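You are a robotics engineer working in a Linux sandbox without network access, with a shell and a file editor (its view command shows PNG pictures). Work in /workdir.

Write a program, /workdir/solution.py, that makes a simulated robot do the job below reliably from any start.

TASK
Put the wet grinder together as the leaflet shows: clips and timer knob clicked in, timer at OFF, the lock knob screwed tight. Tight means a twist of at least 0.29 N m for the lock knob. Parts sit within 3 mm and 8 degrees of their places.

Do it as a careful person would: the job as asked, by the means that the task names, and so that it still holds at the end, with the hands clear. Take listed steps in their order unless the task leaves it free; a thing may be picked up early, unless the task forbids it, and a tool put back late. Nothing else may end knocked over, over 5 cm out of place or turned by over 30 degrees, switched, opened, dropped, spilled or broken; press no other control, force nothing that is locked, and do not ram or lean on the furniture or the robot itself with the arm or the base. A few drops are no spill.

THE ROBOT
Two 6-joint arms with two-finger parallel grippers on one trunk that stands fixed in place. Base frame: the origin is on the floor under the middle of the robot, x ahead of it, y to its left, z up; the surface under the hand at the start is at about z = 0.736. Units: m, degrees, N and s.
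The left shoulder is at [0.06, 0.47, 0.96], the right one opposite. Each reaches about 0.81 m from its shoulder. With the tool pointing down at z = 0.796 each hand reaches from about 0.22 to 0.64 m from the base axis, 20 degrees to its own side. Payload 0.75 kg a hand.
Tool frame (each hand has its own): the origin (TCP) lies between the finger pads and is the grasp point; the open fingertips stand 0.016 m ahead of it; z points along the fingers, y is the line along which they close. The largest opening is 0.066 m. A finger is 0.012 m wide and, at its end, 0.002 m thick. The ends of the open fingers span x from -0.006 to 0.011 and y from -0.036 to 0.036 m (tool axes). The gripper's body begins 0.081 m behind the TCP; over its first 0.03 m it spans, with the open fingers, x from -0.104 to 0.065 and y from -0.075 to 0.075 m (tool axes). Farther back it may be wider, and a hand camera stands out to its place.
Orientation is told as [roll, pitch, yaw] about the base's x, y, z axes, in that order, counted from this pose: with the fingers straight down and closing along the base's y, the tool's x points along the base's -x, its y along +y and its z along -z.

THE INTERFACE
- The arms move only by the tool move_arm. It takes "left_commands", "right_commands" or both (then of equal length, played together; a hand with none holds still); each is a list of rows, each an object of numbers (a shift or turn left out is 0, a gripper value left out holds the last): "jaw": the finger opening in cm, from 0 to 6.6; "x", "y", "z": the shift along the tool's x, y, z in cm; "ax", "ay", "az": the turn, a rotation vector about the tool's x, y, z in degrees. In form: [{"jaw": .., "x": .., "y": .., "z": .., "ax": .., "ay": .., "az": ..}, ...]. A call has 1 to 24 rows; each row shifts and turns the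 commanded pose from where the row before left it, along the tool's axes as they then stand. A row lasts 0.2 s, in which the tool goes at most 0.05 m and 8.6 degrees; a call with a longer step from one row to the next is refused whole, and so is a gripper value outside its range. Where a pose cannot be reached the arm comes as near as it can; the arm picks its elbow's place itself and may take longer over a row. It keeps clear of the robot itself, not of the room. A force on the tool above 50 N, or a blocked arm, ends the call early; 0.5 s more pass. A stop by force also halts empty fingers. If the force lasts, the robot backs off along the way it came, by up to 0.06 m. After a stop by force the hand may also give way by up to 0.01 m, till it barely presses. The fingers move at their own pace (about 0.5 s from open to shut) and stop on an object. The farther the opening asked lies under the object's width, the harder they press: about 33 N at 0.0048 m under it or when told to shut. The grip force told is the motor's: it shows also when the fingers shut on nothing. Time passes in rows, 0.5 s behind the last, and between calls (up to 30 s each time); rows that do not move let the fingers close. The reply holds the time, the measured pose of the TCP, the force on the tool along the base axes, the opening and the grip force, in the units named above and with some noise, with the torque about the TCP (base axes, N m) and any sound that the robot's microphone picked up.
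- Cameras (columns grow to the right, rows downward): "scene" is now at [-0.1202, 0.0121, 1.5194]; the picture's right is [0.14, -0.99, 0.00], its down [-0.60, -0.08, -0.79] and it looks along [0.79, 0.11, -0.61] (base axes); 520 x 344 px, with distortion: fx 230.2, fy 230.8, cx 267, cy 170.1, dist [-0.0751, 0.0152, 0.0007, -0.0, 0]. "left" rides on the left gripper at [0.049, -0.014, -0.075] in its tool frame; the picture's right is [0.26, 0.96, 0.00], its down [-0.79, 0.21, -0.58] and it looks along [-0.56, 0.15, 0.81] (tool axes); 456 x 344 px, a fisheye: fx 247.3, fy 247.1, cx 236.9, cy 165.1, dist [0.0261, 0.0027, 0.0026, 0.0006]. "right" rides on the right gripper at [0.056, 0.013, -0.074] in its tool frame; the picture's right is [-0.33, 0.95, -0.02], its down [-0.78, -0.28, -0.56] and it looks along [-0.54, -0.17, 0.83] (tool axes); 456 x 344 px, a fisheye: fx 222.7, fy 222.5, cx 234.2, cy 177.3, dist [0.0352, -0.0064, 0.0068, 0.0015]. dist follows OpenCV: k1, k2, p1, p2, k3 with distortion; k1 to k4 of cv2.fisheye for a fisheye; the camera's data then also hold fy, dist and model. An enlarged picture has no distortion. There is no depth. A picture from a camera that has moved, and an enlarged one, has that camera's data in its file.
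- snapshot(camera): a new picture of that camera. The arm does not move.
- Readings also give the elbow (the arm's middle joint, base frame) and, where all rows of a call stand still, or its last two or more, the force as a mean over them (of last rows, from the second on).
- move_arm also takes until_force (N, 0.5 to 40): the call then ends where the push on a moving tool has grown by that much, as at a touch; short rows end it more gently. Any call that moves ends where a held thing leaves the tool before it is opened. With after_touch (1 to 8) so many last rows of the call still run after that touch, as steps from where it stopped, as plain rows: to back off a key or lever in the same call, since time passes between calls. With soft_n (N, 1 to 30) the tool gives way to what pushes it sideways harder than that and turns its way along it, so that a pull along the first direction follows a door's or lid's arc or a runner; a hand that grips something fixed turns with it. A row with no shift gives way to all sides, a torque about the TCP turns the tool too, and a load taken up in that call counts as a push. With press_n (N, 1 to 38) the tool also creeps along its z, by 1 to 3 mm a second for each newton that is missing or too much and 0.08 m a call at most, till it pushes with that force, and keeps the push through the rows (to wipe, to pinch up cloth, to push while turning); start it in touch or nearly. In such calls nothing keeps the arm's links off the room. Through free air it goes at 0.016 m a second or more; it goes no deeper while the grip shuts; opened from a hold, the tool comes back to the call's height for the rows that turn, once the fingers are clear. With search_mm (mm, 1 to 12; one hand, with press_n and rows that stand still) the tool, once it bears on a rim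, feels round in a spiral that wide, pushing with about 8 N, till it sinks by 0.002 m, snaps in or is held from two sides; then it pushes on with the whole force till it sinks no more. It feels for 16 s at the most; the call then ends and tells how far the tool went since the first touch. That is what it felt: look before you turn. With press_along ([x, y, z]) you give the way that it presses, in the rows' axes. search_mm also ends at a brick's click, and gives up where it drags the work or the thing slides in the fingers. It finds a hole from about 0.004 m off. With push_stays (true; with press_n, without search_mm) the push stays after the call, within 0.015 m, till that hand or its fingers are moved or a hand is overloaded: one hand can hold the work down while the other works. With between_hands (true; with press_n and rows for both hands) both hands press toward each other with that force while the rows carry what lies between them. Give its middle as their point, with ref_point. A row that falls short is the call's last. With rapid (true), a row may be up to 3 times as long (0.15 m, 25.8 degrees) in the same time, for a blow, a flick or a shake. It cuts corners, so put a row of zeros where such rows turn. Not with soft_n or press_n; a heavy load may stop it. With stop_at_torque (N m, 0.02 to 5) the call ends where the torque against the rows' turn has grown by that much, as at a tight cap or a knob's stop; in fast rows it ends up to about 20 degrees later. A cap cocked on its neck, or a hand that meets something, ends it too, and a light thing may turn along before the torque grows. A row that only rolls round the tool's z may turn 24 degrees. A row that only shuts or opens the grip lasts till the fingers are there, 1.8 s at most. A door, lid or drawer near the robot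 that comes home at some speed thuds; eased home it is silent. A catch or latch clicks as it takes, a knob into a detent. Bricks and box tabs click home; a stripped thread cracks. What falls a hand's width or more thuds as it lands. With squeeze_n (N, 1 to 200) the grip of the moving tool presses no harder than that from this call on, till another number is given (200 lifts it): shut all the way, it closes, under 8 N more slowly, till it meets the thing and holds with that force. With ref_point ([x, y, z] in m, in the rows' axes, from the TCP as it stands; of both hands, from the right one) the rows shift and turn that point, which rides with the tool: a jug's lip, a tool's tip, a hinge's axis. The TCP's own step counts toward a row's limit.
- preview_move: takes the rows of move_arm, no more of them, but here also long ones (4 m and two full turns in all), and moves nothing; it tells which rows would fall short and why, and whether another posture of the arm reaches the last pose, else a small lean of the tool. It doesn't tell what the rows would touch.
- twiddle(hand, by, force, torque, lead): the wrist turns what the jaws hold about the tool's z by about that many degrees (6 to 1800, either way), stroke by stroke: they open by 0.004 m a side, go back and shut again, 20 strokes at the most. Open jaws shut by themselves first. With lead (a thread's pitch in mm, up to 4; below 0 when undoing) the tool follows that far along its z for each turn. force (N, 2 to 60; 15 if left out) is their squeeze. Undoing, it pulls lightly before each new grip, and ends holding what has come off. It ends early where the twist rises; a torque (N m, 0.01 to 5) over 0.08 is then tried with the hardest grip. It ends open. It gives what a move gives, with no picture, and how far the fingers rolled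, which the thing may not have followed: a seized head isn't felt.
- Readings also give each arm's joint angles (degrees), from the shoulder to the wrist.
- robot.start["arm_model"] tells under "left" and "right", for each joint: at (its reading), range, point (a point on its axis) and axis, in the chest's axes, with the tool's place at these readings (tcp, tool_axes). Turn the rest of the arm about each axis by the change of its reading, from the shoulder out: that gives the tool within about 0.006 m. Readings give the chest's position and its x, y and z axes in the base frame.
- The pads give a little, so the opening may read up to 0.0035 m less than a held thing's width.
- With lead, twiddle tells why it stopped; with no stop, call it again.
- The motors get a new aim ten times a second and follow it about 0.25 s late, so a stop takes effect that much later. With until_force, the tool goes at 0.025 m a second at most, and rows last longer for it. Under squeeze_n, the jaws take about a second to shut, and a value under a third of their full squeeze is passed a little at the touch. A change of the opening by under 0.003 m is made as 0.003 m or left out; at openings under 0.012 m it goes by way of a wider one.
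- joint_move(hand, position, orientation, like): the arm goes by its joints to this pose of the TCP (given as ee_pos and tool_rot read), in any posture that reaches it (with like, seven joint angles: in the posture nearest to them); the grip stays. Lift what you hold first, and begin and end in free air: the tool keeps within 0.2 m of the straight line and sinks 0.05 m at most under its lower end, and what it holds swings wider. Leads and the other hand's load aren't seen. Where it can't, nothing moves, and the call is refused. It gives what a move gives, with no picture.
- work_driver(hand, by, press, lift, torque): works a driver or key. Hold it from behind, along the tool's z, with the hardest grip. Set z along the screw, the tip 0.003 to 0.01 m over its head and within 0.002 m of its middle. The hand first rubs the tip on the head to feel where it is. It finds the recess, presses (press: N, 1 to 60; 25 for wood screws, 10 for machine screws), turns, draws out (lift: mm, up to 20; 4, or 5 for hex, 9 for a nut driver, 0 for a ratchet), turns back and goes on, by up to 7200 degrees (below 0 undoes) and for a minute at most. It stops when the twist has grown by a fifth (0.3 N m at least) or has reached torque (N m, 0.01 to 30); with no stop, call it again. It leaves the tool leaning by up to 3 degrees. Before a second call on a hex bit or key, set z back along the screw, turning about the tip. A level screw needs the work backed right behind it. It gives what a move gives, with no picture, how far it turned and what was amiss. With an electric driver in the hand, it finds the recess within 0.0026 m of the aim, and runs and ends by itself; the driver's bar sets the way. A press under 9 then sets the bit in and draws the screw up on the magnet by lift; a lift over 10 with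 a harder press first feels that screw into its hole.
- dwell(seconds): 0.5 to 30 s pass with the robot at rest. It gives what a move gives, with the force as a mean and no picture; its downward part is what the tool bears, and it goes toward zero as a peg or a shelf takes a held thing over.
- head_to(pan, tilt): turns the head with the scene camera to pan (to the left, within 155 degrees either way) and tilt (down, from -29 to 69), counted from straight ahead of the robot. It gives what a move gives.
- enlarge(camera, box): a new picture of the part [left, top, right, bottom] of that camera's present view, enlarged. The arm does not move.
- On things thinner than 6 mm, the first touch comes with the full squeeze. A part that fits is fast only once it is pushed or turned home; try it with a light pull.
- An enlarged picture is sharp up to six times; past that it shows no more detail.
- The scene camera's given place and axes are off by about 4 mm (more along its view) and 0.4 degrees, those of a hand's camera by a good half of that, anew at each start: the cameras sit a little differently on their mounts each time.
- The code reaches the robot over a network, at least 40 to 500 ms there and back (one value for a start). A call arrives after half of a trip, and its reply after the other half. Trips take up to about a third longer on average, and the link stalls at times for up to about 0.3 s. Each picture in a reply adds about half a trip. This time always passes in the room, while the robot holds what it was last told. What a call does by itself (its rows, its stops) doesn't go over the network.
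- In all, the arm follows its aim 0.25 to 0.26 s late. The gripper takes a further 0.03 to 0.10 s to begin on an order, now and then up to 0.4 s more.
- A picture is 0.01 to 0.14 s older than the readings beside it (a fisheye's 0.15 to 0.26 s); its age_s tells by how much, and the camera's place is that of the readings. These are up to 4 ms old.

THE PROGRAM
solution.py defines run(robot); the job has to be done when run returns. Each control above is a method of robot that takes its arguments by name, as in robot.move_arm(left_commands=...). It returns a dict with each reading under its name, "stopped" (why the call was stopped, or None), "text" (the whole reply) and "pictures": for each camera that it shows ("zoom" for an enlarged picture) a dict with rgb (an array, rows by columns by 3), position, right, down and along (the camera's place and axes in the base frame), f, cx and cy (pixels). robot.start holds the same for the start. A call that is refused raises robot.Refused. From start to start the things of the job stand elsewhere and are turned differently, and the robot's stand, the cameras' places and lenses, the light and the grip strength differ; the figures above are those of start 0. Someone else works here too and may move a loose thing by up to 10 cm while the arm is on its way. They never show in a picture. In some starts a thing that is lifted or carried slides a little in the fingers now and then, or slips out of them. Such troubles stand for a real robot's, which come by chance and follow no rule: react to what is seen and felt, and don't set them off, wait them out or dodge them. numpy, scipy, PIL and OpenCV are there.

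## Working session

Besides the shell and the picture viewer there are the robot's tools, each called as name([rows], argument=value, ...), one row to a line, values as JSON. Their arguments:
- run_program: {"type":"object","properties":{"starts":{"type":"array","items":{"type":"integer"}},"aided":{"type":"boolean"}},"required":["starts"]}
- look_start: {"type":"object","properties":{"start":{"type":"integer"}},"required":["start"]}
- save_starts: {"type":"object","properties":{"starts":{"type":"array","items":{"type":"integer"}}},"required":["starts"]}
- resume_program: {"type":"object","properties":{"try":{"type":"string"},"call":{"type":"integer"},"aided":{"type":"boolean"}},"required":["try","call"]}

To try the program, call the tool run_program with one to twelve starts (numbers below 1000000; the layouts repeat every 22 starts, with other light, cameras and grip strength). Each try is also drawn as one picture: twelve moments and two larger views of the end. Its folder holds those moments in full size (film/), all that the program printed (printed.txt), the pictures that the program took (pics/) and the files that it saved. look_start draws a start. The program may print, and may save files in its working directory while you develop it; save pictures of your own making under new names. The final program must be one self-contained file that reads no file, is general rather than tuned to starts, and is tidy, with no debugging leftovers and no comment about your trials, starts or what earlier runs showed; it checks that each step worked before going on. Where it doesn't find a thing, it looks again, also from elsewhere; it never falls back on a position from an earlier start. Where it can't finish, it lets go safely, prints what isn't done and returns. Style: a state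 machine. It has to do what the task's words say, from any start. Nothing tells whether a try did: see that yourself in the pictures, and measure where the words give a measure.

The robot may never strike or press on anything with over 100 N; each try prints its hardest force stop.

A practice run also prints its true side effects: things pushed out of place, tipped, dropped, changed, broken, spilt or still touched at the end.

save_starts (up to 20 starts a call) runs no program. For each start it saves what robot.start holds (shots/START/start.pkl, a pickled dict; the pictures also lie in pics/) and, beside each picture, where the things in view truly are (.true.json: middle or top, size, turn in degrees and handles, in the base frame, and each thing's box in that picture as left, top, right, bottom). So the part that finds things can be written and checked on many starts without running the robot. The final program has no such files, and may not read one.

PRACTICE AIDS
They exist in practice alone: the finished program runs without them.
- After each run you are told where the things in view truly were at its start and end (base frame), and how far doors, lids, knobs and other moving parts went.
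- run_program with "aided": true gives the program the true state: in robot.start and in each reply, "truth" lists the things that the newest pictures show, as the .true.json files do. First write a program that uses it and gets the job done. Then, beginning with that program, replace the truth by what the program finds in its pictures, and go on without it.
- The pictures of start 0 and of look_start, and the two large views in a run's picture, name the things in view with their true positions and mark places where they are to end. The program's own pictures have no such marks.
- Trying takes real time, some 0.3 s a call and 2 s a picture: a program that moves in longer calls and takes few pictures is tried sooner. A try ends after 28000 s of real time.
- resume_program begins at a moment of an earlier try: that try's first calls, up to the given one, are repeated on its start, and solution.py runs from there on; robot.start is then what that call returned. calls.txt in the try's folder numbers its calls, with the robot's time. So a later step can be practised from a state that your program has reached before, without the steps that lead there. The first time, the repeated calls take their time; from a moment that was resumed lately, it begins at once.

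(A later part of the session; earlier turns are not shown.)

```bash
cd /workdir && head -c 29000 src/70_job.py
```

```text
# ---------------------------------------------------------------- the job

PATIENCE = 10  # setbacks allowed for one part
LEVEL = np.array([1, 1, 1, 0, 0, 1])  # takes the tilt out of a twist
TIGHT = 0.4  # N m: the twist asked for, with a margin for the joints' friction


def note(*words):
    pass


class Job:
    """A state machine: each state is a method that does one step, checks it and returns the next state."""

    def __init__(self, robot):
        self.robot = robot
        self.belief = Belief()
        self.arms = [Arm(robot, side, self.belief) for side in ("left", "right")]
        self.scene = Scene(robot, self.belief, self.arms)
        self.planner = Planner(self.scene)
        self.todo = self.scene.parts[1:]
        self.stage = self.survey  # the state from which the work is taken up again after a setback
        self.arm = self.plan = None
        self.bearing = None  # the pose of the hand that was chosen for setting the held part down
        self.spin = 0.0  # the turn that the cradle or the lock knob is to get
        self.setbacks = self.rounds = self.presses = self.pulls = 0

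    @property
    def part(self):
        return self.todo[0]

    def run(self, state=None):
        state = state or self.survey
        while state and self.setbacks < PATIENCE + 4:
            try:
                state = self.step(state)
            except (Trouble, self.robot.Refused) as trouble:
                print(trouble)
                self.setbacks += 1
                state = self.recover
        print("Not put on: " + ", ".join(part.name for part in self.todo) if self.todo else "The grinder is put together.")

    def step(self, state):
        return state()

    # moves and looks that several states use

    @staticmethod
    def home(arm):
        return tool_pose((0.25, arm.sign * 0.44, 1.08), 0, 0)

    def use(self, arm):
        """Only one arm is over the table at a time."""
        if self.arm not in (None, arm):
            self.travel(self.home(self.arm))
            self.arm.jump(self.arm.joints(self.home(self.arm)))
        self.arm = arm

    def travel(self, goal, jaw=None):
        way = self.planner.route(self.arm, goal)
        self.arm.follow(np.vstack([way, way[-1:]]), jaw=jaw, jaw_row=len(way) // 2)

    def rise(self, by=HOVER, **how):
        self.arm.slide(self.arm.above(self.arm.hand.world, by), **how)

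    def look(self, *lead, view=None):
        """Looks from the working hand; tells whether the first of the given parts is where it was expected."""
        amiss = self.scene.look(self.arm, lead, view)
        return not any((self.scene.base if part.done else part) in amiss for part in lead[:1])

    def peer(self, target, distance, turn=0, tilt=5, spin=0):
        """Turns the working hand's camera on a place, if the arm reaches, and looks there for what is missing."""
        arm, camera = self.arm, self.arm.camera.T
        R = tool_pose(target, heading_of(target - arm.root[:3, 3]) + turn * DEG, tilt * DEG)[:3, :3] @ rot_z(spin * DEG)
        goal = arm.leaned(pose(target - R @ (camera[:3, 3] + distance * camera[:3, 2]), R), 35 * DEG)
        if leeway(arm.joints(goal)) > 0 and crowding(arm, goal, WIDEST, self.scene.obstacles()) == 0:
            self.travel(goal, jaw=WIDEST)
            view = self.scene.eyes[arm].whole()
            self.look(view=view)
            if not spin:
                self.scene.search(self.scene.eyes[arm], view)

    def miss(self, goal):
        """Where the fingertips are against where a pose would have them."""
        return apply(self.arm.hand.world, FINGERTIP) - apply(goal, FINGERTIP)

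    def settle(self, goal, tolerance=1.3 * MM, tries=3):
        for _ in range(tries):
            aim = self.arm.spared(goal)
            turn = np.linalg.norm(difference(aim, self.arm.hand.world)[3:])
            if np.linalg.norm(self.miss(aim) * [1, 1, 0.5]) < tolerance and turn < DEG:
                return
            self.correct(aim)

    def correct(self, goal):
        self.travel(goal) if self.arm.load > LIGHT else self.arm.slide(goal)

    def jolt(self):
        """After a touch, the base may have slid and the cradle turned."""
        self.belief.loosen(self.scene.base, spread((1, 1, 0), (0, 0, 0.4)))
        if self.scene.cradle.done:
            self.belief.loosen(self.scene.cradle, spread((0.3, 0.3, 0), (0.3, 0.3, 5)))

    def close_on(self, plan):
        """Comes down on a part from above, after a last look, and shuts the fingers on it."""
        self.use(plan.arm)
        arm, part = plan.arm, plan.part
        clear = apply(part.world, part.cloud())[:, 2].max() + 12 * MM - apply(plan.hand, FINGERTIP)[2]
        for height in sorted({max(clear, HOVER), np.clip(clear, HOVER, 50 * MM)}, reverse=True):
            self.travel(plan.over(height), jaw=plan.width + PICK_GAP)
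            if not self.scene.inspect(arm, part):
                part.lose()
                raise Trouble(f"the {part.name} is not where it was")
            if (np.abs(difference(part.world @ plan.grip, plan.hand)) > spread(30, (8, 8, 25))).any():
                raise Trouble(f"the {part.name} lies another way")
        self.settle(plan.over(HOVER), 4 * MM, 1)
        arm.slide(plan.over(0.5 * MM))
        self.grasp(plan)

    def grasp(self, plan):
        arm, part, goal = plan.arm, plan.part, plan.over(0)
        self.settle(goal, 1.5 * MM, 2)
        note("at grip", self.miss(goal) / MM)
        if np.linalg.norm(self.miss(goal)) < 4.5 * MM:
            arm.set_jaw(0)
            note("width", arm.width / MM, plan.width / MM)
            if -5 * MM < arm.width - plan.width < 3 * MM:
                return
        part.lose()
        raise Trouble(f"the fingers did not get hold of the {part.name}")

    def check_held(self):
        if abs(self.arm.width - self.plan.width) > 6 * MM:
            self.arm.held, self.stage = None, self.choose
            self.part.lose()
            raise Trouble(f"the {self.part.name} has slipped out of the fingers")

    def look_at_held(self):
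        """Sees where the grinder stands and how the part lies in the fingers; tells whether that could be made out."""
        arm, part, scene = self.arm, self.part, self.scene
        self.check_held()
        eye, lead = scene.eyes[arm], (part, part.seat.parent)
        view = eye.whole()
        self.belief.loosen(arm.grip, spread((1.2, 0.2, 1.2), (1, 1 if part.name == "clip" else 4, 1)))
        amiss = scene.look(arm, lead, view)
        if part in amiss:
            self.belief.loosen(arm.grip, spread((5, 0.3, 5), (4, 15, 4)))
        if scene.base in amiss:
            scene.check_base()
        if part in amiss or scene.base in amiss:
            amiss = scene.look(arm, lead, view)
        if part.name == "clip" and part not in amiss:
            self.belief.loosen(arm.grip, spread((0.5, 0.1, 0.5), (0.3, 2, 0.3)))
            self.look(part, view=eye.close_up(part.middle, 0.035))
        return part not in amiss

    def destination(self):
        """The held part's seat, a little aside after a failed try. A clip is to lean on its stone and not away."""
        part = self.part
        lean = pose((-0.5 * MM, 0, 0)) @ about(0.012 * UP, rot_y(-3 * DEG)) if part.name == "clip" else np.eye(4)
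        return shifted(part.seat.world @ lean, 0.9 * MM * rot_z(2.4 * self.setbacks)[0] * (self.setbacks > 1))

    def placing(self, where):
        """The hand's pose, with the least turn from the chosen one, that brings the held part to a pose."""
        poses = where @ self.part.sized(self.part.kind.alike) @ self.arm.hand.seen_from(self.part)
        return poses[np.argmax((poses[:, :3, :3] * self.bearing[:3, :3]).sum((1, 2)))]

    def let_go(self, place):
        """Leaves the held part at a place and looks whether it stays there."""
        arm, part = self.arm, self.part
        doubt = spread((1.5, 0.5, 0.7), 1) if part.name == "clip" and place is part.seat else spread(1.5, 2)
        self.belief.put(part, place.parent, nudged(place.T, part.offset(place) * LEVEL), doubt)
        if part.mass < HEAVY:
            arm.relax()
        arm.held, self.stage = None, self.choose
        arm.follow(arm.q[None], jaw=self.plan.width + RELEASE_GAP, free=False)
        self.jolt()
        for _ in range(2):
            self.rise()
            if self.look(part, place.parent):
                return
        part.lose()

    def lower(self, goal, room, step):
        """Lowers the held part to a pose, wiggling a light one where it catches; tells whether it got there."""
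        arm, ring = self.arm, Round.spokes(1, 0.8)
        for attempt in range(2 if arm.load > LIGHT else 3):
            if attempt and arm.load < LIGHT:
                touching = shifted(goal, (self.miss(goal)[2] - MM) * UP)
                arm.push(np.array([arm.joints(shifted(touching, 0.7 * MM * attempt * way)) for way in ring]), attempt * ring - UP)
            arm.push(arm.line(shifted(goal, -2 * MM * UP), step), -2 * UP)
            note("insert", attempt, self.miss(goal) / MM, arm.force)
            if self.miss(goal)[2] < room:
                return True
        return False

    def skew(self):
        """How far the cradle is turned from where the leaflet shows it."""
        return self.scene.cradle.offset(self.scene.cradle.seat)[5]

    def swing(self, start, angle):
        """Postures that take the hand from a pose round the shaft."""
        hub = self.scene.base.point(SHAFT_TIP * MM * UP)
        shares = eased(int(abs(angle) / (7 * DEG)) + 3)
        return np.array([self.arm.joints(about(hub, rot_z(share * angle)) @ start) for share in shares])

    def press(self, goal):
        """Presses down harder and harder till something snaps."""
        arm, before = self.arm, 4
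        for force in (14, 21, 27, 32, 37, 42, 46):
            q = arm.joints(shifted(goal, self.miss(goal)[2] * UP))
            arm.push(np.array([q, q]), np.outer([(before + force) / 2, force], -UP))
            note("press", force, self.miss(goal) / MM, arm.force)
            before = force
            if arm.snapped or arm.aim is None or np.linalg.norm(arm.force) > 44 or np.linalg.norm(self.miss(goal)) > 9 * MM:
                break
        self.part.fast = arm.snapped
        arm.relax()

    # states: getting ready

    def survey(self):
        for arm in self.arms:
            self.scene.calibrate_camera(arm)
            arm.jump(arm.joints(self.home(arm)))
        self.scene.survey()
        self.planner.uneven = [stone.at for stone in self.scene.named("stone")]
        return self.calibrate

    def calibrate(self):
        """Learns how each hand truly stands against its readings from looks at the things on the table."""
        scene, self.stage = self.scene, self.calibrate
        for arm in self.arms:
            self.use(arm)
            near = np.mean([p.at for p in scene.known(scene.base) if arm.sign * p.at[1] > 0] or [scene.sides[arm]], axis=0)
            top = scene.base.point(BASE_TOP * MM * UP) if scene.base.found else scene.sides[arm] * [1, 0, 1.1]
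            for view in ((near, 0.33, 0, -10), (near, 0.3, 50, 20, 70), (near, 0.3, -50, 20, -70), (top, 0.32, 0, 10)):
                self.peer(*view)
        return self.pull_base if scene.base.found else self.finish

    def pull_base(self):
        """Draws the base by its shaft toward the table's edge, where the hands can reach down into the drum."""
        base, self.stage = self.scene.base, self.pull_base
        shift = self.planner.base_shift(0.012 * (self.pulls > 0)) if self.pulls < 8 else None
        plan = shift is not None and self.planner.pulling(shift, self.arm)
        if not plan:
            self.setbacks, self.stage = 0, self.choose
            return self.choose
        self.pulls += 1
        self.close_on(plan)
        self.tow(plan, shift)
        arm = self.arm
        arm.set_jaw(plan.width + 2 * PICK_GAP)
        self.jolt()
        arm.slide(shifted(arm.hand.world, 0.02 * UP - 0.07 * arm.hand.world[:3, 2]), 25 * MM)
        if not self.look(base):
            raise Trouble("the base has not followed the hand")
        return self.pull_base

    def tow(self, plan, shift):
        """Draws the base step by step, and harder where it has lagged behind."""
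        arm, base, reach, extra = self.arm, self.scene.base, 25 * MM, np.zeros(3)
        for _ in range(7):
            step = shift * min(1, reach / np.linalg.norm(shift))
            before, way = arm.tip(arm.hand.world), self.planner.towing(arm, step)
            if len(way) < 4:
                return
            arm.push(way, 12 * unit(step) + extra, gentle=True)
            note("force", arm.force, arm.q / DEG)
            arm.relax()
            after, lost = arm.tip(arm.hand.world), arm.width < plan.width - 5 * MM
            moved, lag = (after - before) * FLAT, (arm.tip(arm.pose_at(way[-1])) - after) * FLAT
            reach, extra = 25 * MM + np.linalg.norm(moved), np.clip(extra + 0.35 * lag / MM, -14, 14)
            base.T = shifted(base.T, moved / (1 + lost))
            self.belief.loosen(base, spread([4, 4, 0] + lost * np.abs(moved) / (3 * MM), (0, 0, 4)))
            self.look(base)
            note("pulled", arm.side, step / MM, moved / MM, extra, yaw_of(base.world) / DEG)
            shift = self.planner.base_shift(0.008)
            if shift is None or lost:
                return

    # states: one part after the other

    def choose(self):
        """Decides what the next part of the leaflet needs."""
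        self.rounds, self.stage = self.rounds + 1, self.choose
        if not self.todo or self.rounds > 3 * PATIENCE or self.setbacks > PATIENCE:
            return self.finish
        part = self.part
        if not part.found:
            return self.find
        if part.seated() and self.presses < 2:
            return {"clip": self.click, "timer knob": self.click, "lock knob": self.screw}.get(part.name, self.tick_off)
        if part.name == "sleeve" and abs(self.skew()) > 4 * DEG:
            self.spin = -self.skew()
            return self.turn_cradle
        taken = [other.seat.T for other in self.scene.named(part.name) if other.done]
        plans = []
        for T in part.sized(part.kind.seats):
            if not any(np.allclose(T, other, atol=0.01) for other in taken):
                part.seat = Frame(T, self.scene.named(part.kind.on)[0])
                plans.append(self.planner.plan(part))
        self.plan = plan = self.planner.cheapest(plans, f"no hold brings the {part.name} to its place")
        part.seat, self.spin = plan.seat, plan.spin
        note("plan", part.name, plan.arm.side, plan.cost, 180 - tilt_of(plan.hand) / DEG, plan.stopover is not None, plan.spin / DEG)
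        return self.turn_cradle if plan.spin else self.pick

    def find(self):
        """Looks for a missing part, first from the head and then from the hands."""
        scene, part = self.scene, self.part
        self.use(None)
        scene.check_base()
        scene.search(scene.head, scene.overview())
        for k, target in enumerate(scene.hiding_places(part)):
            if part.found:
                return self.choose
            self.use(self.arms[int(target[1] < scene.base.at[1])])
            self.peer(target, 0.32, 40 * ((k + self.setbacks) % 3 - 1), 10)
        if not part.found:
            raise Trouble(f"the {part.name} is not to be seen")
        return self.choose

    def turn_cradle(self):
        """Turns the cradle by its hub."""
        cradle = self.scene.cradle
        plan = self.planner.stroke(cradle, self.spin, self.arm)
        note("stroke", plan.arm.side, self.spin / DEG, plan.spin / DEG, 180 - tilt_of(plan.hand) / DEG)
        self.close_on(plan)
        arm = self.arm
        before = arm.hand.world
        arm.push(self.swing(plan.over(0), plan.spin + np.sign(plan.spin) * DEG), 0)
        cradle.T = cradle.T @ pose(R=rot_z(yaw_of(arm.hand.world @ inverse(before))))
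        arm.set_jaw(plan.width + PICK_GAP)
        self.rise()
        self.jolt()
        self.look(cradle)
        note("turned", self.skew() / DEG)
        return self.choose

    def pick(self):
        plan, part = self.plan, self.part
        self.close_on(plan)
        arm = self.arm
        planned = part.seen_from(arm.hand) @ plan.grip
        slid = pose((apply(planned, FINGERTIP) - FINGERTIP) * [1, 0, 1], rot_y(difference(planned, np.eye(4))[4]))
        self.belief.put(arm.grip, arm.hand, pose(FINGERTIP), spread((1, 0.4, 1), 1.5))
        self.belief.put(part, arm.grip, slid @ pose(-FINGERTIP) @ inverse(plan.grip), spread(0, 0))
        arm.held, arm.snapped, part.fast, plan.hand, self.presses = part, False, False, arm.hand.world, 0
        self.stage = self.carry
        self.rise(free=arm.load < LIGHT)
        self.check_held()
        return self.carry

    def carry(self):
        arm, part = self.arm, self.part
        if self.plan.stopover is not None:
            return self.set_aside
        self.bearing = self.planner.placing(arm, part.seat.world, part.entry + 7 * MM)
        if self.bearing is None:
            return self.put_back
        if part.name == "lock knob":
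            _, self.bearing, self.spin = self.planner.arc(arm, self.bearing, part.seat.at, -np.pi)
        goal = arm.above(self.bearing, self.planner.rise(part))
        self.travel(arm.leaning(arm.tip(goal), 1.5 * DEG * arm.load) @ goal)
        return self.align

    def set_aside(self):
        """Lays the part down where it can be taken in a better hold or by the other hand."""
        arm, table, where = self.arm, self.scene.table, self.plan.stopover
        self.bearing = self.planner.placing(arm, where, HOVER)
        if self.bearing is None:
            return self.put_back
        self.travel(arm.above(self.bearing, 20 * MM))
        self.look_at_held()
        arm.push(arm.line(shifted(self.placing(where), -1.5 * MM * UP), 6 * MM), -UP)
        self.let_go(Frame(inverse(table.world) @ where, table))
        return self.choose

    def align(self):
        """Brings the held part exactly over its seat."""
        arm, part, self.stage = self.arm, self.part, self.align
        self.belief.loosen(self.scene.base, spread((0.3, 0.3, 0.1), (0, 0, 0.2)))
        if part.shape.reach > 0.12:
            self.scene.check_base()
        for _ in range(4):
            if not self.look_at_held() or self.planner.placing(arm, part.seat.world, 0) is None:
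                return self.put_back
            goal = arm.above(self.placing(self.destination()), part.entry + 7 * MM)
            twist = difference(goal, arm.hand.world)
            note("align", twist / spread(1, 1), difference(self.arm.grip.T, pose(FINGERTIP)) / spread(1, 1))
            if (np.abs(twist) < spread((4, 4, 12), 4.5)).all():
                break
            self.correct(arm.spared(goal))
        self.settle(goal, (1 + 0.5 * arm.load) * MM)
        return self.start_thread if part.name == "lock knob" else self.insert

    def insert(self):
        """Lowers the part into its seat. One that is well on its way and nearly there may slide the rest by itself."""
        arm, part = self.arm, self.part
        goal, long = self.placing(self.destination()), part.entry > 40 * MM
        short = stop_short(arm, goal, arm.width + RELEASE_GAP, self.scene.obstacles(part), part.kind.slack)[1]
        on_shaft = long and self.lower(arm.above(goal, part.entry - 26 * MM), 10 * MM, 5 * MM)
        down = (on_shaft or not long) and self.lower(shifted(goal, short * UP), 4 * MM, (5 + 4 * long) * MM)
        if not down and self.miss(goal)[2] > min(part.entry - 14 * MM, 0.05 + arm.load):
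            arm.push(arm.line(arm.spared(arm.above(goal, part.entry + 7 * MM)), 6 * MM), 0)
            raise Trouble(f"the {part.name} does not go into its place")
        if part.name == "timer knob":
            self.press(goal)
        return self.release

    def start_thread(self):
        """Sets the lock knob on the shaft and gives it a first turn, in which it finds the thread."""
        arm, part = self.arm, self.part
        goal = shifted(self.placing(self.destination()), (part.entry - 3 * MM) * UP)
        arm.push(arm.line(goal, 4 * MM), -4 * UP)
        arm.push(self.swing(goal, self.spin), -3 * UP)
        self.jolt()
        self.look_at_held()
        note("thread", part.offset(part.seat) / spread(1, 1))
        if part.offset(part.seat)[2] > part.entry - 2.2 * MM:
            self.rise(15 * MM)
            raise Trouble("the lock knob does not find the thread")
        return self.release

    def release(self):
        part = self.part
        self.let_go(part.seat)
        part.fast = self.arm.snapped
        note("seated", part.name, part.found, part.offset(part.seat) / spread(1, 1))
        return self.choose

    def click(self):
        """Presses a clip or the timer knob home with the shut fingertips."""
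        part = self.part
        if part.fast:
            return self.tick_off
        plan = self.planner.pressing(part, self.arm)
        if plan.spin:
            self.spin = plan.spin
            return self.turn_cradle
        self.use(plan.arm)
        arm = self.arm
        arm.snapped, self.presses = False, self.presses + 1
        self.travel(plan.over(10 * MM), jaw=0)
        self.settle(plan.over(10 * MM))
        arm.push(arm.line(plan.over(-5 * MM), 5 * MM), -4 * UP)
        self.press(plan.over(-3 * MM))
        self.rise(jaw=0.04, jaw_row=2, free=False)
        self.jolt()
        self.belief.loosen(part, spread(1, 1))
        if not (self.look(part, part.seat.parent) or part.fast):
            part.lose()
        note("clicked", part.fast, part.found, part.offset(part.seat) / spread(1, 1))
        return self.tick_off if part.fast and part.name == "clip" else self.choose

    def screw(self):
        """Turns the lock knob, stroke by stroke, till it is down on the washer and the twist has risen."""
        part = self.part
        plan = self.planner.stroke(part, -2 * np.pi, self.arm)
        self.close_on(plan)
        arm, idle = self.arm, []
        for _ in range(int(9 * 2 * np.pi / abs(plan.spin))):
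            start = plan.over(0)
            arm.push(self.swing(start, plan.spin), -3 * UP * (len(idle) < 2), stop_at_torque=TIGHT + 0.1)
            twist, turned = arm.torque[2], wrap(yaw_of(arm.hand.world @ inverse(start)) - plan.spin / 2) + plan.spin / 2
            arm.set_jaw(plan.width + PICK_GAP)
            self.jolt()
            self.belief.loosen(part, spread((0, 0, 1), 0))
            if not self.look(part):
                raise Trouble("the lock knob is not on the shaft")
            note("screw", turned / DEG, twist, part.offset(part.seat)[2] / MM)
            if twist > np.median(idle or 0.25) + TIGHT and part.offset(part.seat)[2] < 1.5 * MM:
                return self.tick_off
            idle.append(min(twist, 0.35))
            arm.follow(self.swing(about(part.at, rot_z(turned)) @ plan.over(0), -turned))
            self.grasp(plan)
        raise Trouble("the lock knob does not get tight")

    def tick_off(self):
        part = self.todo.pop(0)
        part.done = True
        self.belief.put(part, part.seat.parent, nudged(part.seat.T, part.offset(part.seat) * [1, 1, 0, 0, 0, 1]),
                        spread((0.5, 0.5, 0.3), (0.3, 0.3, 1)))
        self.setbacks = self.rounds = self.presses = 0
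        return self.choose

    # states: after a setback, and at the end

    def recover(self):
        arm = self.arm
        if arm and arm.held:
            self.check_held()
            self.scene.check_base()
            self.jolt()
            return self.stage if self.setbacks % 5 and self.setbacks < PATIENCE else self.put_back
        if arm:
            arm.set_jaw(min(arm.width + RELEASE_GAP, WIDEST))
            self.use(None)
        if self.scene.base.found:
            self.scene.check_base()
        return self.stage

    def put_back(self):
        """Sets the held part down on a free place, or else where it was taken."""
        arm, part, table, self.stage = self.arm, self.part, self.scene.table, self.put_back
        self.plan.stopover = self.planner.resting_place(arm)
        if self.plan.stopover is not None:
            return self.set_aside
        self.travel(arm.above(self.plan.hand, 20 * MM))
        arm.push(arm.line(self.plan.hand, 5 * MM), -UP)
        self.let_go(Frame(part.seen_from(table), table))
        return self.choose

    def finish(self):
        self.use(None)


def run(robot):
    Job(robot).run()
```

```bash
cd /workdir && tail -c +29001 src/70_job.py; cat src/50_scene.py
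```

```text
# ---------------------------------------------------------------- finding things

CELL = 4 * MM
GRID = np.stack(np.meshgrid(np.arange(0.18, 0.92, CELL), np.arange(-0.64, 0.64, CELL), 0.0, indexing="ij"), -1)[:, :, 0]
CUBE = np.array([(x, y, z) for x in (-1, 1) for y in (-1, 1) for z in (-1, 1)])


class Palette:
    """Sorts colours by their log ratios of red and of blue to green."""
    NAMES = ("wood", "table", "grey", "yellow", "red", "blue", "green")

    def __init__(self):
        self.centres = np.array([(0.23, -0.45), (-0.16, -0.16), (0.03, -0.08), (0.27, -1.15), (0.85, -0.25),
                                 (-0.42, 0.38), (-0.46, -0.55)])
        self.widths = np.array([(0.07, 0.1), (0.06, 0.08), (0.06, 0.08), (0.1, 0.3), (0.25, 0.3), (0.2, 0.2), (0.15, 0.15)])
        self.wood_light = 165.0

    def classify(self, rgb):
        tone = np.log(rgb + 5)
        hue = tone[..., [0, 2]] - tone[..., 1:2]
        odds = np.exp(-0.5 * (((hue[..., None, :] - self.centres) / self.widths) ** 2).sum(-1)) / self.widths.prod(1)
        return hue, odds / (odds.sum(-1, keepdims=True) + 1e-9)

    def adapt(self, rgb):
        """Takes on the light and the colour cast of a picture of the table."""
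        rgb = rgb[rgb.max(-1) > 70]
        for _ in range(3):
            hue, shares = self.classify(rgb)
            for k in range(3):
                self.centres[k] = np.average(hue, axis=0, weights=shares[:, k] + 1e-9)
        self.wood_light = np.average(rgb.max(-1), weights=shares[:, 0] + 1e-9)

    def share(self, colour, rgb):
        shares = self.classify(rgb)[1]
        low, high = {"dark": (-1, 0.55), "grey": (0.2, 1.1), "white": (0.62, 9)}.get(colour, (None, None))
        if low is None:
            return shares[..., self.NAMES.index(colour)]
        light = rgb.max(-1) / self.wood_light
        return shares[..., 2] * np.clip(0.5 + 4 * np.minimum(light - low, high - light), 0, 1)


class Eye:
    """A camera that takes whole and enlarged pictures."""

    def __init__(self, robot, name, camera):
        self.robot, self.name, self.camera = robot, name, camera
        self.lens = View(robot.start["pictures"][name], camera)
        self.palette = Palette()

    def whole(self):
        return View(self.robot.snapshot(camera=self.name)["pictures"][self.name], self.camera)

    def zoom(self, points):
        uv = self.lens.project(points)
        low = np.clip(uv.min(0), 0, self.lens.size - 30)
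        high = np.clip(uv.max(0), low + 30, self.lens.size)
        reply = self.robot.enlarge(camera=self.name, box=np.r_[low, high].tolist())
        return View(reply["pictures"]["zoom"], self.camera)

    def close_up(self, point, radius):
        return self.zoom(point + radius * (CUBE * [1, 1, 0]) @ self.camera.world[:3, :3].T)


class Scene:
    """Where the table, the boards and the parts are."""

    def __init__(self, robot, belief, arms):
        self.robot, self.belief, self.arms = robot, belief, arms
        self.parts = [Part(kind) for kind in catalogue() for _ in range(max(1, len(kind.seats)))]
        self.base, self.drum, self.cradle = (self.named(name)[0] for name in ("base", "drum", "cradle"))
        self.table = Body(Shape(box(100, 1200, -900, 900, -200, 0, drawn=False)))
        belief.put(self.table, None, pose((0, 0, 0.74)), spread((0, 0, 8), 0))
        self.deck = Body(DECK)
        self.boards = []
        self.sides = {arm: self.table.at + (0.57, arm.sign * 0.29, 0) for arm in arms}
        self.front = None  # the table's near edge, as a line that gives x for y
        self.palette = Palette()
        self.head = Eye(robot, "scene", Frame())
        self.eyes = {arm: Eye(robot, arm.side, arm.camera) for arm in arms}

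    def named(self, name):
        return [part for part in self.parts if part.name == name]

    def known(self, *without):
        return [part for part in self.parts if part.found and part not in without]

    def screens(self):
        """All that can stand in the way of a look."""
        return self.known() + [body for arm in self.arms for body in arm.fingers]

    def obstacles(self, *without):
        return self.known(*without) + self.boards + [self.table, self.deck]

    def supports(self, part):
        """What the part can lie on, from the table up, each with its height."""
        tops = [(self.table, 0)] + [(board, BOARD) for board in self.boards]
        tops += [(body, TOPS[body.name]) for body in self.known(part) if body.name in TOPS]
        return sorted(((body, body.point(top * MM * UP)[2]) for body, top in tops), key=lambda support: support[1])

    def ground(self, points, part=None):
        """The points let down onto what is under them."""
        points = np.array(points, float)
        for body, height in self.supports(part):
            points[body.distance(points * [1, 1, 0] + (height - 4 * MM) * UP, 5 * MM) < 3 * MM, 2] = height
        return points

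    def grounded(self, part, T, eye):
        """A pose moved along the line of sight onto the highest support that is then under it."""
        middle, bottom = apply(T, part.shape.middle), apply(T, part.cloud())[:, 2].min()
        for _, height in self.supports(part)[::-1]:
            shift = (middle - eye) * (height - bottom) / (middle - eye)[2]
            if abs(self.ground([middle + shift], part)[0, 2] - height) < MM:
                break
        return shifted(T, shift)

    # the table and the boards

    def overview(self):
        return self.head.zoom(GRID[[0, -1]][:, [0, 160, -1]].reshape(-1, 3) + (self.table.at[2] + 0.02) * UP)

    def survey(self):
        self.robot.head_to(pan=0, tilt=47)
        told = camera_pose(self.robot.snapshot(camera="scene")["pictures"]["scene"])
        self.belief.put(self.head.camera, None, told, spread(5, 0.4))
        wide = self.overview()
        self.palette.adapt(sample(wide.rgb, wide.project(self.ground(GRID[30:140, 40:-40]))))
        self.map_table(wide)
        self.search(self.head, wide)
        self.map_table(wide)

    def map_table(self, view):
        level = GRID + self.table.at[2] * UP
        rgb = sample(view.rgb, view.project(level))
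        green = self.palette.share("table", rgb) > 0.5
        green &= rgb[..., 1] > 0.62 * np.median(rgb[green, 1])
        green = cv2.morphologyEx(green.astype(np.uint8), cv2.MORPH_OPEN, np.ones((2, 7)))
        self.table_area = cv2.fillConvexPoly(0 * green, cv2.convexHull(cv2.findNonZero(green)), 1) > 0
        y, x = GRID[0, 60:-60, 1], GRID[self.table_area.argmax(0)[60:-60], 0, 0]
        self.front = np.polyfit(y, x, 1)

        wood = self.palette.share("wood", sample(view.rgb, view.project(level + BOARD * MM * UP))) > 0.5
        wood[wood] = view.unhidden(level[wood] + BOARD * MM * UP, [self.base] * self.base.found)
        wood = cv2.morphologyEx((wood & self.table_area).astype(np.uint8), cv2.MORPH_OPEN, np.ones((3, 3)))
        _, patches = cv2.connectedComponents(wood)
        wood &= np.bincount(patches.ravel())[patches] > 24
        self.boards = []
        for side in (-1, 1):
            cells = GRID[(wood > 0) & (side * (GRID[..., 1] - self.corridor(wood)) > 0)]
            if len(cells) > 300:
                corners = cv2.boxPoints(cv2.minAreaRect(np.float32(cells[:, :2] / MM)))
                shape = Shape(Block([(x, y, z) for x, y in corners for z in (-100, BOARD)], drawn=False))
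                self.boards.append(Body(shape, parent=self.table))

    @staticmethod
    def corridor(wood):
        """The y that parts the wood into a left and a right board."""
        y, split = GRID[wood > 0, 1], 0.0
        for _ in range(5):
            if y.min() < split < y.max():
                split = (np.percentile(y[y < split], 90) + np.percentile(y[y > split], 10)) / 2
        return split

    # parts

    def unexplained(self, part, view):
        """The ground's cells, and those in front of which is something unknown and not much larger than the part."""
        ground = self.ground(GRID, part) + 3 * MM * UP
        rgb = sample(view.rgb, view.project(ground))
        strange = self.palette.share("wood", rgb) + self.palette.share("table", rgb) < 0.7
        strange[strange] = view.unhidden(ground[strange], self.screens())
        if part.shape.reach < 0.12:
            large = cv2.blur(np.float32(strange & (ground[..., 2] < self.table.at[2] + 0.02)), (20, 20)) > 0.85
            strange &= cv2.dilate(np.uint8(large), np.ones((23, 23))) == 0
        return ground, strange & self.table_area

    def candidates(self, part, view):
        """Spots of the ground, best first, over which a patch has the part's colour and size."""
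        ground, strange = self.unexplained(part, view)
        share = self.palette.share(part.kind.colour, sample(view.rgb, view.project(ground))) * strange
        width = np.sqrt(part.shape.half[0] * part.shape.half[1]) / CELL
        patch = cv2.GaussianBlur(share, (0, 0), 0.6 * width) - 0.8 * cv2.GaussianBlur(share, (0, 0), 1.5 * width)
        peaks = (patch == cv2.dilate(patch, np.ones((5, 5)))) & (patch > max(0.03, 0.2 * patch.max()))
        spots = ground[peaks][np.argsort(-patch[peaks])[:5]] - 3 * MM * UP
        sight = view.camera.at - spots
        return spots + sight * [1, 1, 0] / sight[:, 2:] * min(part.shape.half.min(), BASE_TOP * MM)

    def guesses(self, part, view, spot):
        """Poses near a spot, best first, in which the part's outline meets edges."""
        pixel, reach, scored = view.pixel_size(spot), part.shape.reach, []
        blur = float(np.clip(round(0.03 * reach / pixel), 1, 5))
        for rest in part.kind.rests:
            for yaw in np.arange(0, part.kind.period(rest), 6 if reach > 0.08 else 12):
                part.T = part.resting(spot, rot_z(yaw * DEG) @ rest)
                _, uv, normals = view.outline(part, self.known(), 2 * blur + 1)
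                if len(uv) > 10:
                    shift, score = view.best_shift(uv, normals, int((8 * MM + 0.4 * reach) / pixel), blur)
                    moved = view.project(part.middle + np.diag([MM, MM, 0]))
                    by = np.linalg.solve((moved[:2] - moved[2]).T / MM, shift)
                    scored.append((score, shifted(part.T, np.r_[by, 0])))
        best = []
        for score, T in sorted(scored, key=lambda entry: -entry[0]):
            if all(np.linalg.norm(difference(T, other)[3:]) > 40 * DEG for other in best):
                best.append(T)
        return [self.grounded(part, T, view.camera.at) for T in best[:3]]

    def try_pose(self, part, view, T):
        """Fits the part from a pose on the ground; gives how well edges and colour bear it out."""
        radius = part.shape.half[:2].min() * 0.8 if part.last_seen and part.shape.reach < 0.08 else 6 * MM
        around = self.ground(apply(T, part.shape.middle) + radius * CUBE, part)[:, 2]
        rise = 6 if np.ptp(around) > MM else 1.5 if part.name == "stone" else 0.4
        tilt = 10 if np.ptp(around) > MM and part.last_seen else 0.3
        self.belief.put(part, self.table, inverse(self.table.T) @ T, spread((20, 20, rise), (tilt, tilt, 15)))
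        match, = self.belief.fit([(view, part)], self.screens(), (9, 6, 4, 3, 2)[2 * (part.shape.reach < 0.08):])
        fitting = min(self.tinted(part, view), self.apart(part, view)) / 0.4
        if part is self.base and not self.stub_shows(view):
            fitting = min(fitting, 0.6)
        return match.score * match.count / (match.count + 4) * min(1.0, fitting)

    def tinted(self, part, view, *also):
        """The share of the part that shows in its colour."""
        rgb = view.colours(part, self.screens())
        return sum(self.palette.share(colour, rgb).sum() for colour in (part.kind.colour, *also)) / (len(rgb) + 1)

    def stub_shows(self, view):
        """Whether the base has its dark timer stub where its pose would put it."""
        inner, outer = (np.median(sample(view.rgb, view.project(self.base.point(MM * (STUB + r * Round.spokes(1, 0.3))))))
                        for r in (4.5, 11))
        return inner < 0.7 * outer

    def apart(self, part, view):
        """The share of the ground around a part that shows bare, as it does not around a picture of the part."""
        ring = self.ground(part.middle + (part.shape.reach + 4 * MM) * Round.spokes(1, 0.15), part)
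        ring = ring[view.unhidden(ring + MM * UP, self.screens() + [part])]
        rgb = sample(view.rgb, view.project(ring))
        bare = self.palette.share("wood", rgb) + self.palette.share("table", rgb)
        return np.maximum(bare, ring[:, 2] > self.table.at[2] + 0.02).sum() / (len(ring) + 0.1)

    def trial(self, part, view, T):
        """The score and the pose that a fit from a pose would give."""
        memory = self.belief.remember()
        result = self.try_pose(part, view, T), view, part.world
        self.belief.recall(memory)
        return result

    @staticmethod
    def rivals(part, view, T):
        """Turned or shifted poses that are easily mistaken for a given one."""
        angles = [a for a in (-12, 12, 90, 180, 270) if abs(a) < part.kind.period(np.eye(3))]
        pivots = [apply(T, part.shape.middle), T[:3, 3]][:1 + (np.linalg.norm(part.shape.middle[:2]) > MM)]
        aside = 0.1 * part.shape.reach * unit((T[:3, 3] - view.camera.at) * FLAT)
        return [about(pivot, rot_z(a * DEG)) @ T for pivot in pivots for a in angles] + [shifted(T, s * aside) for s in (-1, 1)]

    def search(self, eye, wide):
        """Looks for all the parts that are missing."""
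        if self.known() == self.parts:
            return
        ground = self.ground(GRID[self.table_area][::3])
        self.palette = eye.palette = Palette()
        self.palette.adapt(sample(wide.rgb, wide.project(ground[wide.shows(wide.project(ground))])))
        views = []
        for part in sorted((p for p in self.parts if not p.found), key=lambda p: -p.shape.reach):
            near = part.seat and any(np.linalg.norm((point - part.seat.at)[:2]) < 0.03 for point in part.last_seen)
            part.found = bool(near and self.in_seat(part, eye) or self.on_ground(part, eye, wide, views))

    def on_ground(self, part, eye, wide, views):
        """Whether a missing part shows lying somewhere. The close-ups that this takes are added to the views."""
        best, reach = (0, None, None), part.shape.reach
        for spot in self.candidates(part, wide):
            middle = spot + part.shape.half[2] * UP
            radius = max(1.15 * reach, reach + 0.02, 0.15 * np.linalg.norm(middle - eye.camera.at))
            view = next((v for v, r in views if r < 1.4 * radius
                         and v.shows(v.project(middle), 1.1 * reach / v.pixel_size(middle))), None)
            if view is None:
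                view = eye.close_up(middle, radius)
                views.append((view, radius))
            part.parent, part.scale = None, self.belief.scale
            best = max([best] + [self.trial(part, view, T) for T in self.guesses(part, view, spot)], key=first)
            if best[0] > 0.55:
                break
        before = 0.25
        while best[0] > before + 0.03:
            before, view, T = best
            best = max([best] + [self.trial(part, view, rival) for rival in self.rivals(part, view, T)], key=first)
        score, view, T = best
        if score > 0.44:
            self.try_pose(part, view, self.grounded(part, T, view.camera.at))
            self.read_mark(part, view)
        return score > 0.44

    def in_seat(self, part, eye):
        """Whether a missing part shows in its seat."""
        memory = self.belief.remember()
        self.belief.put(part, part.seat.parent, part.seat.T, spread((2, 2, 3), 3))
        if eye.lens.shows(eye.lens.project(part.middle)):
            view = eye.close_up(part.middle, part.shape.reach + 0.04)
            match = self.belief.observe(view, [part], self.screens(), []).get(part)
            if match and match.score > 0.4 and self.tinted(part, view) > 0.4:
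                return True
        self.belief.recall(memory)
        return False

    def hiding_places(self, part):
        """Where the hands should look for a part that the head does not see."""
        top = self.base.point(BASE_TOP * MM * UP)
        places = list(part.last_seen)
        for arm, side in self.sides.items():
            places += [top + (x, arm.sign * 0.06, 0) for x in (0.06, -0.06)] + [side + (x, 0, 0) for x in (0.15, -0.1)]
        return self.ground(places)

    def read_mark(self, part, view):
        """Turns the timer knob round if its white mark shows on the other half of its fin."""
        if part.name == "timer knob":
            points = part.point(np.array([(s * x, y, 24.6) for s in (1, -1) for y in (-1.5, 0, 1.5) for x in range(5, 12)]) * MM)
            if view.unhidden(points, self.screens()).all() and unit(part.local(view.camera.at))[2] > 0.4:
                ahead, behind = sample(view.rgb, view.project(points))[:, 1].reshape(2, 3, -1).mean(2).max(1)
                if behind > 1.3 * ahead:
                    part.T = part.T @ pose(R=rot_z(np.pi))

    # looking from a hand

    def calibrate_camera(self, arm):
        """Finds how the camera sits on its hand from where it shows the fingers."""
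        view = self.eyes[arm].lens
        start = self.belief.sweep(view, arm.fingers, arm.fingers)
        self.belief.fit([(view, finger) for finger in arm.fingers], arm.fingers, (6, 4, 3, 2, 1.5), start)

    def look(self, arm, lead=(), view=None):
        """Updates the belief from a picture of a hand's camera; gives the parts that are not where they were expected."""
        view, self.palette = view or self.eyes[arm].whole(), self.eyes[arm].palette
        groups = [[part for part in lead if (part is arm.held) == held] for held in (False, True)]
        amiss = self.amiss(view, self.belief.observe(view, self.known(), self.screens(), groups))
        for part in set(lead) - set(amiss):
            self.read_mark(part, view)
        return amiss

    def inspect(self, arm, part):
        """Looks at a part that is about to be taken, which may have been nudged or lie tilted; tells whether it is there."""
        view, memory, results = self.eyes[arm].whole(), self.belief.remember(), []
        for handicap, doubt in ((0, spread((1, 1, 0.2), (0.2, 0.2, 2))), (0.15, spread((5, 5, 3), (12, 12, 8)))):
            self.belief.recall(memory)
            self.belief.loosen(part, doubt)
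            there = (self.base if part.done else part) not in self.look(arm, [part], view)
            score = Match(view, part, self.screens(), 1).score - handicap
            results.append((there and (score > 0.35 or not handicap), score, self.belief.remember()))
            if part.done or score > 0.6:
                break
        there, _, memory = max(results, key=lambda result: result[:2])
        self.belief.recall(memory)
        return there

    def amiss(self, view, matches):
        built = [match for part, match in matches.items() if part.done]
        amiss = [self.base] * int(sum(match.count * (match.score - SEEN) for match in built) < -8)
        colourless = [part for part in self.named("clip") if part in matches and self.tinted(part, view, "wood") < 0.45]
        return amiss + [part for part, match in matches.items() if not part.done and (match.score < SEEN or part in colourless)]

    def check_base(self):
        """Looks whether the base has moved, and finds it again if it has."""
        view = self.head.close_up(self.base.middle, 0.3)
        built, memory, fits = [part for part in self.parts if part.done], self.belief.remember(), []
        for shift, turn in ((0.5, 0.3), (15, 4), (45, 10)):
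            self.belief.recall(memory)
            self.belief.loosen(self.base, spread((shift, shift, 0), (0, 0, turn)))
            matches = self.belief.observe(view, built, self.screens(), [])
            fits.append((sum(match.count * match.score for match in matches.values()) - shift, self.belief.remember()))
            if self.base in matches and matches[self.base].score > 0.7:
                break
        self.belief.recall(max(fits, key=lambda fit: fit[0])[1])
```

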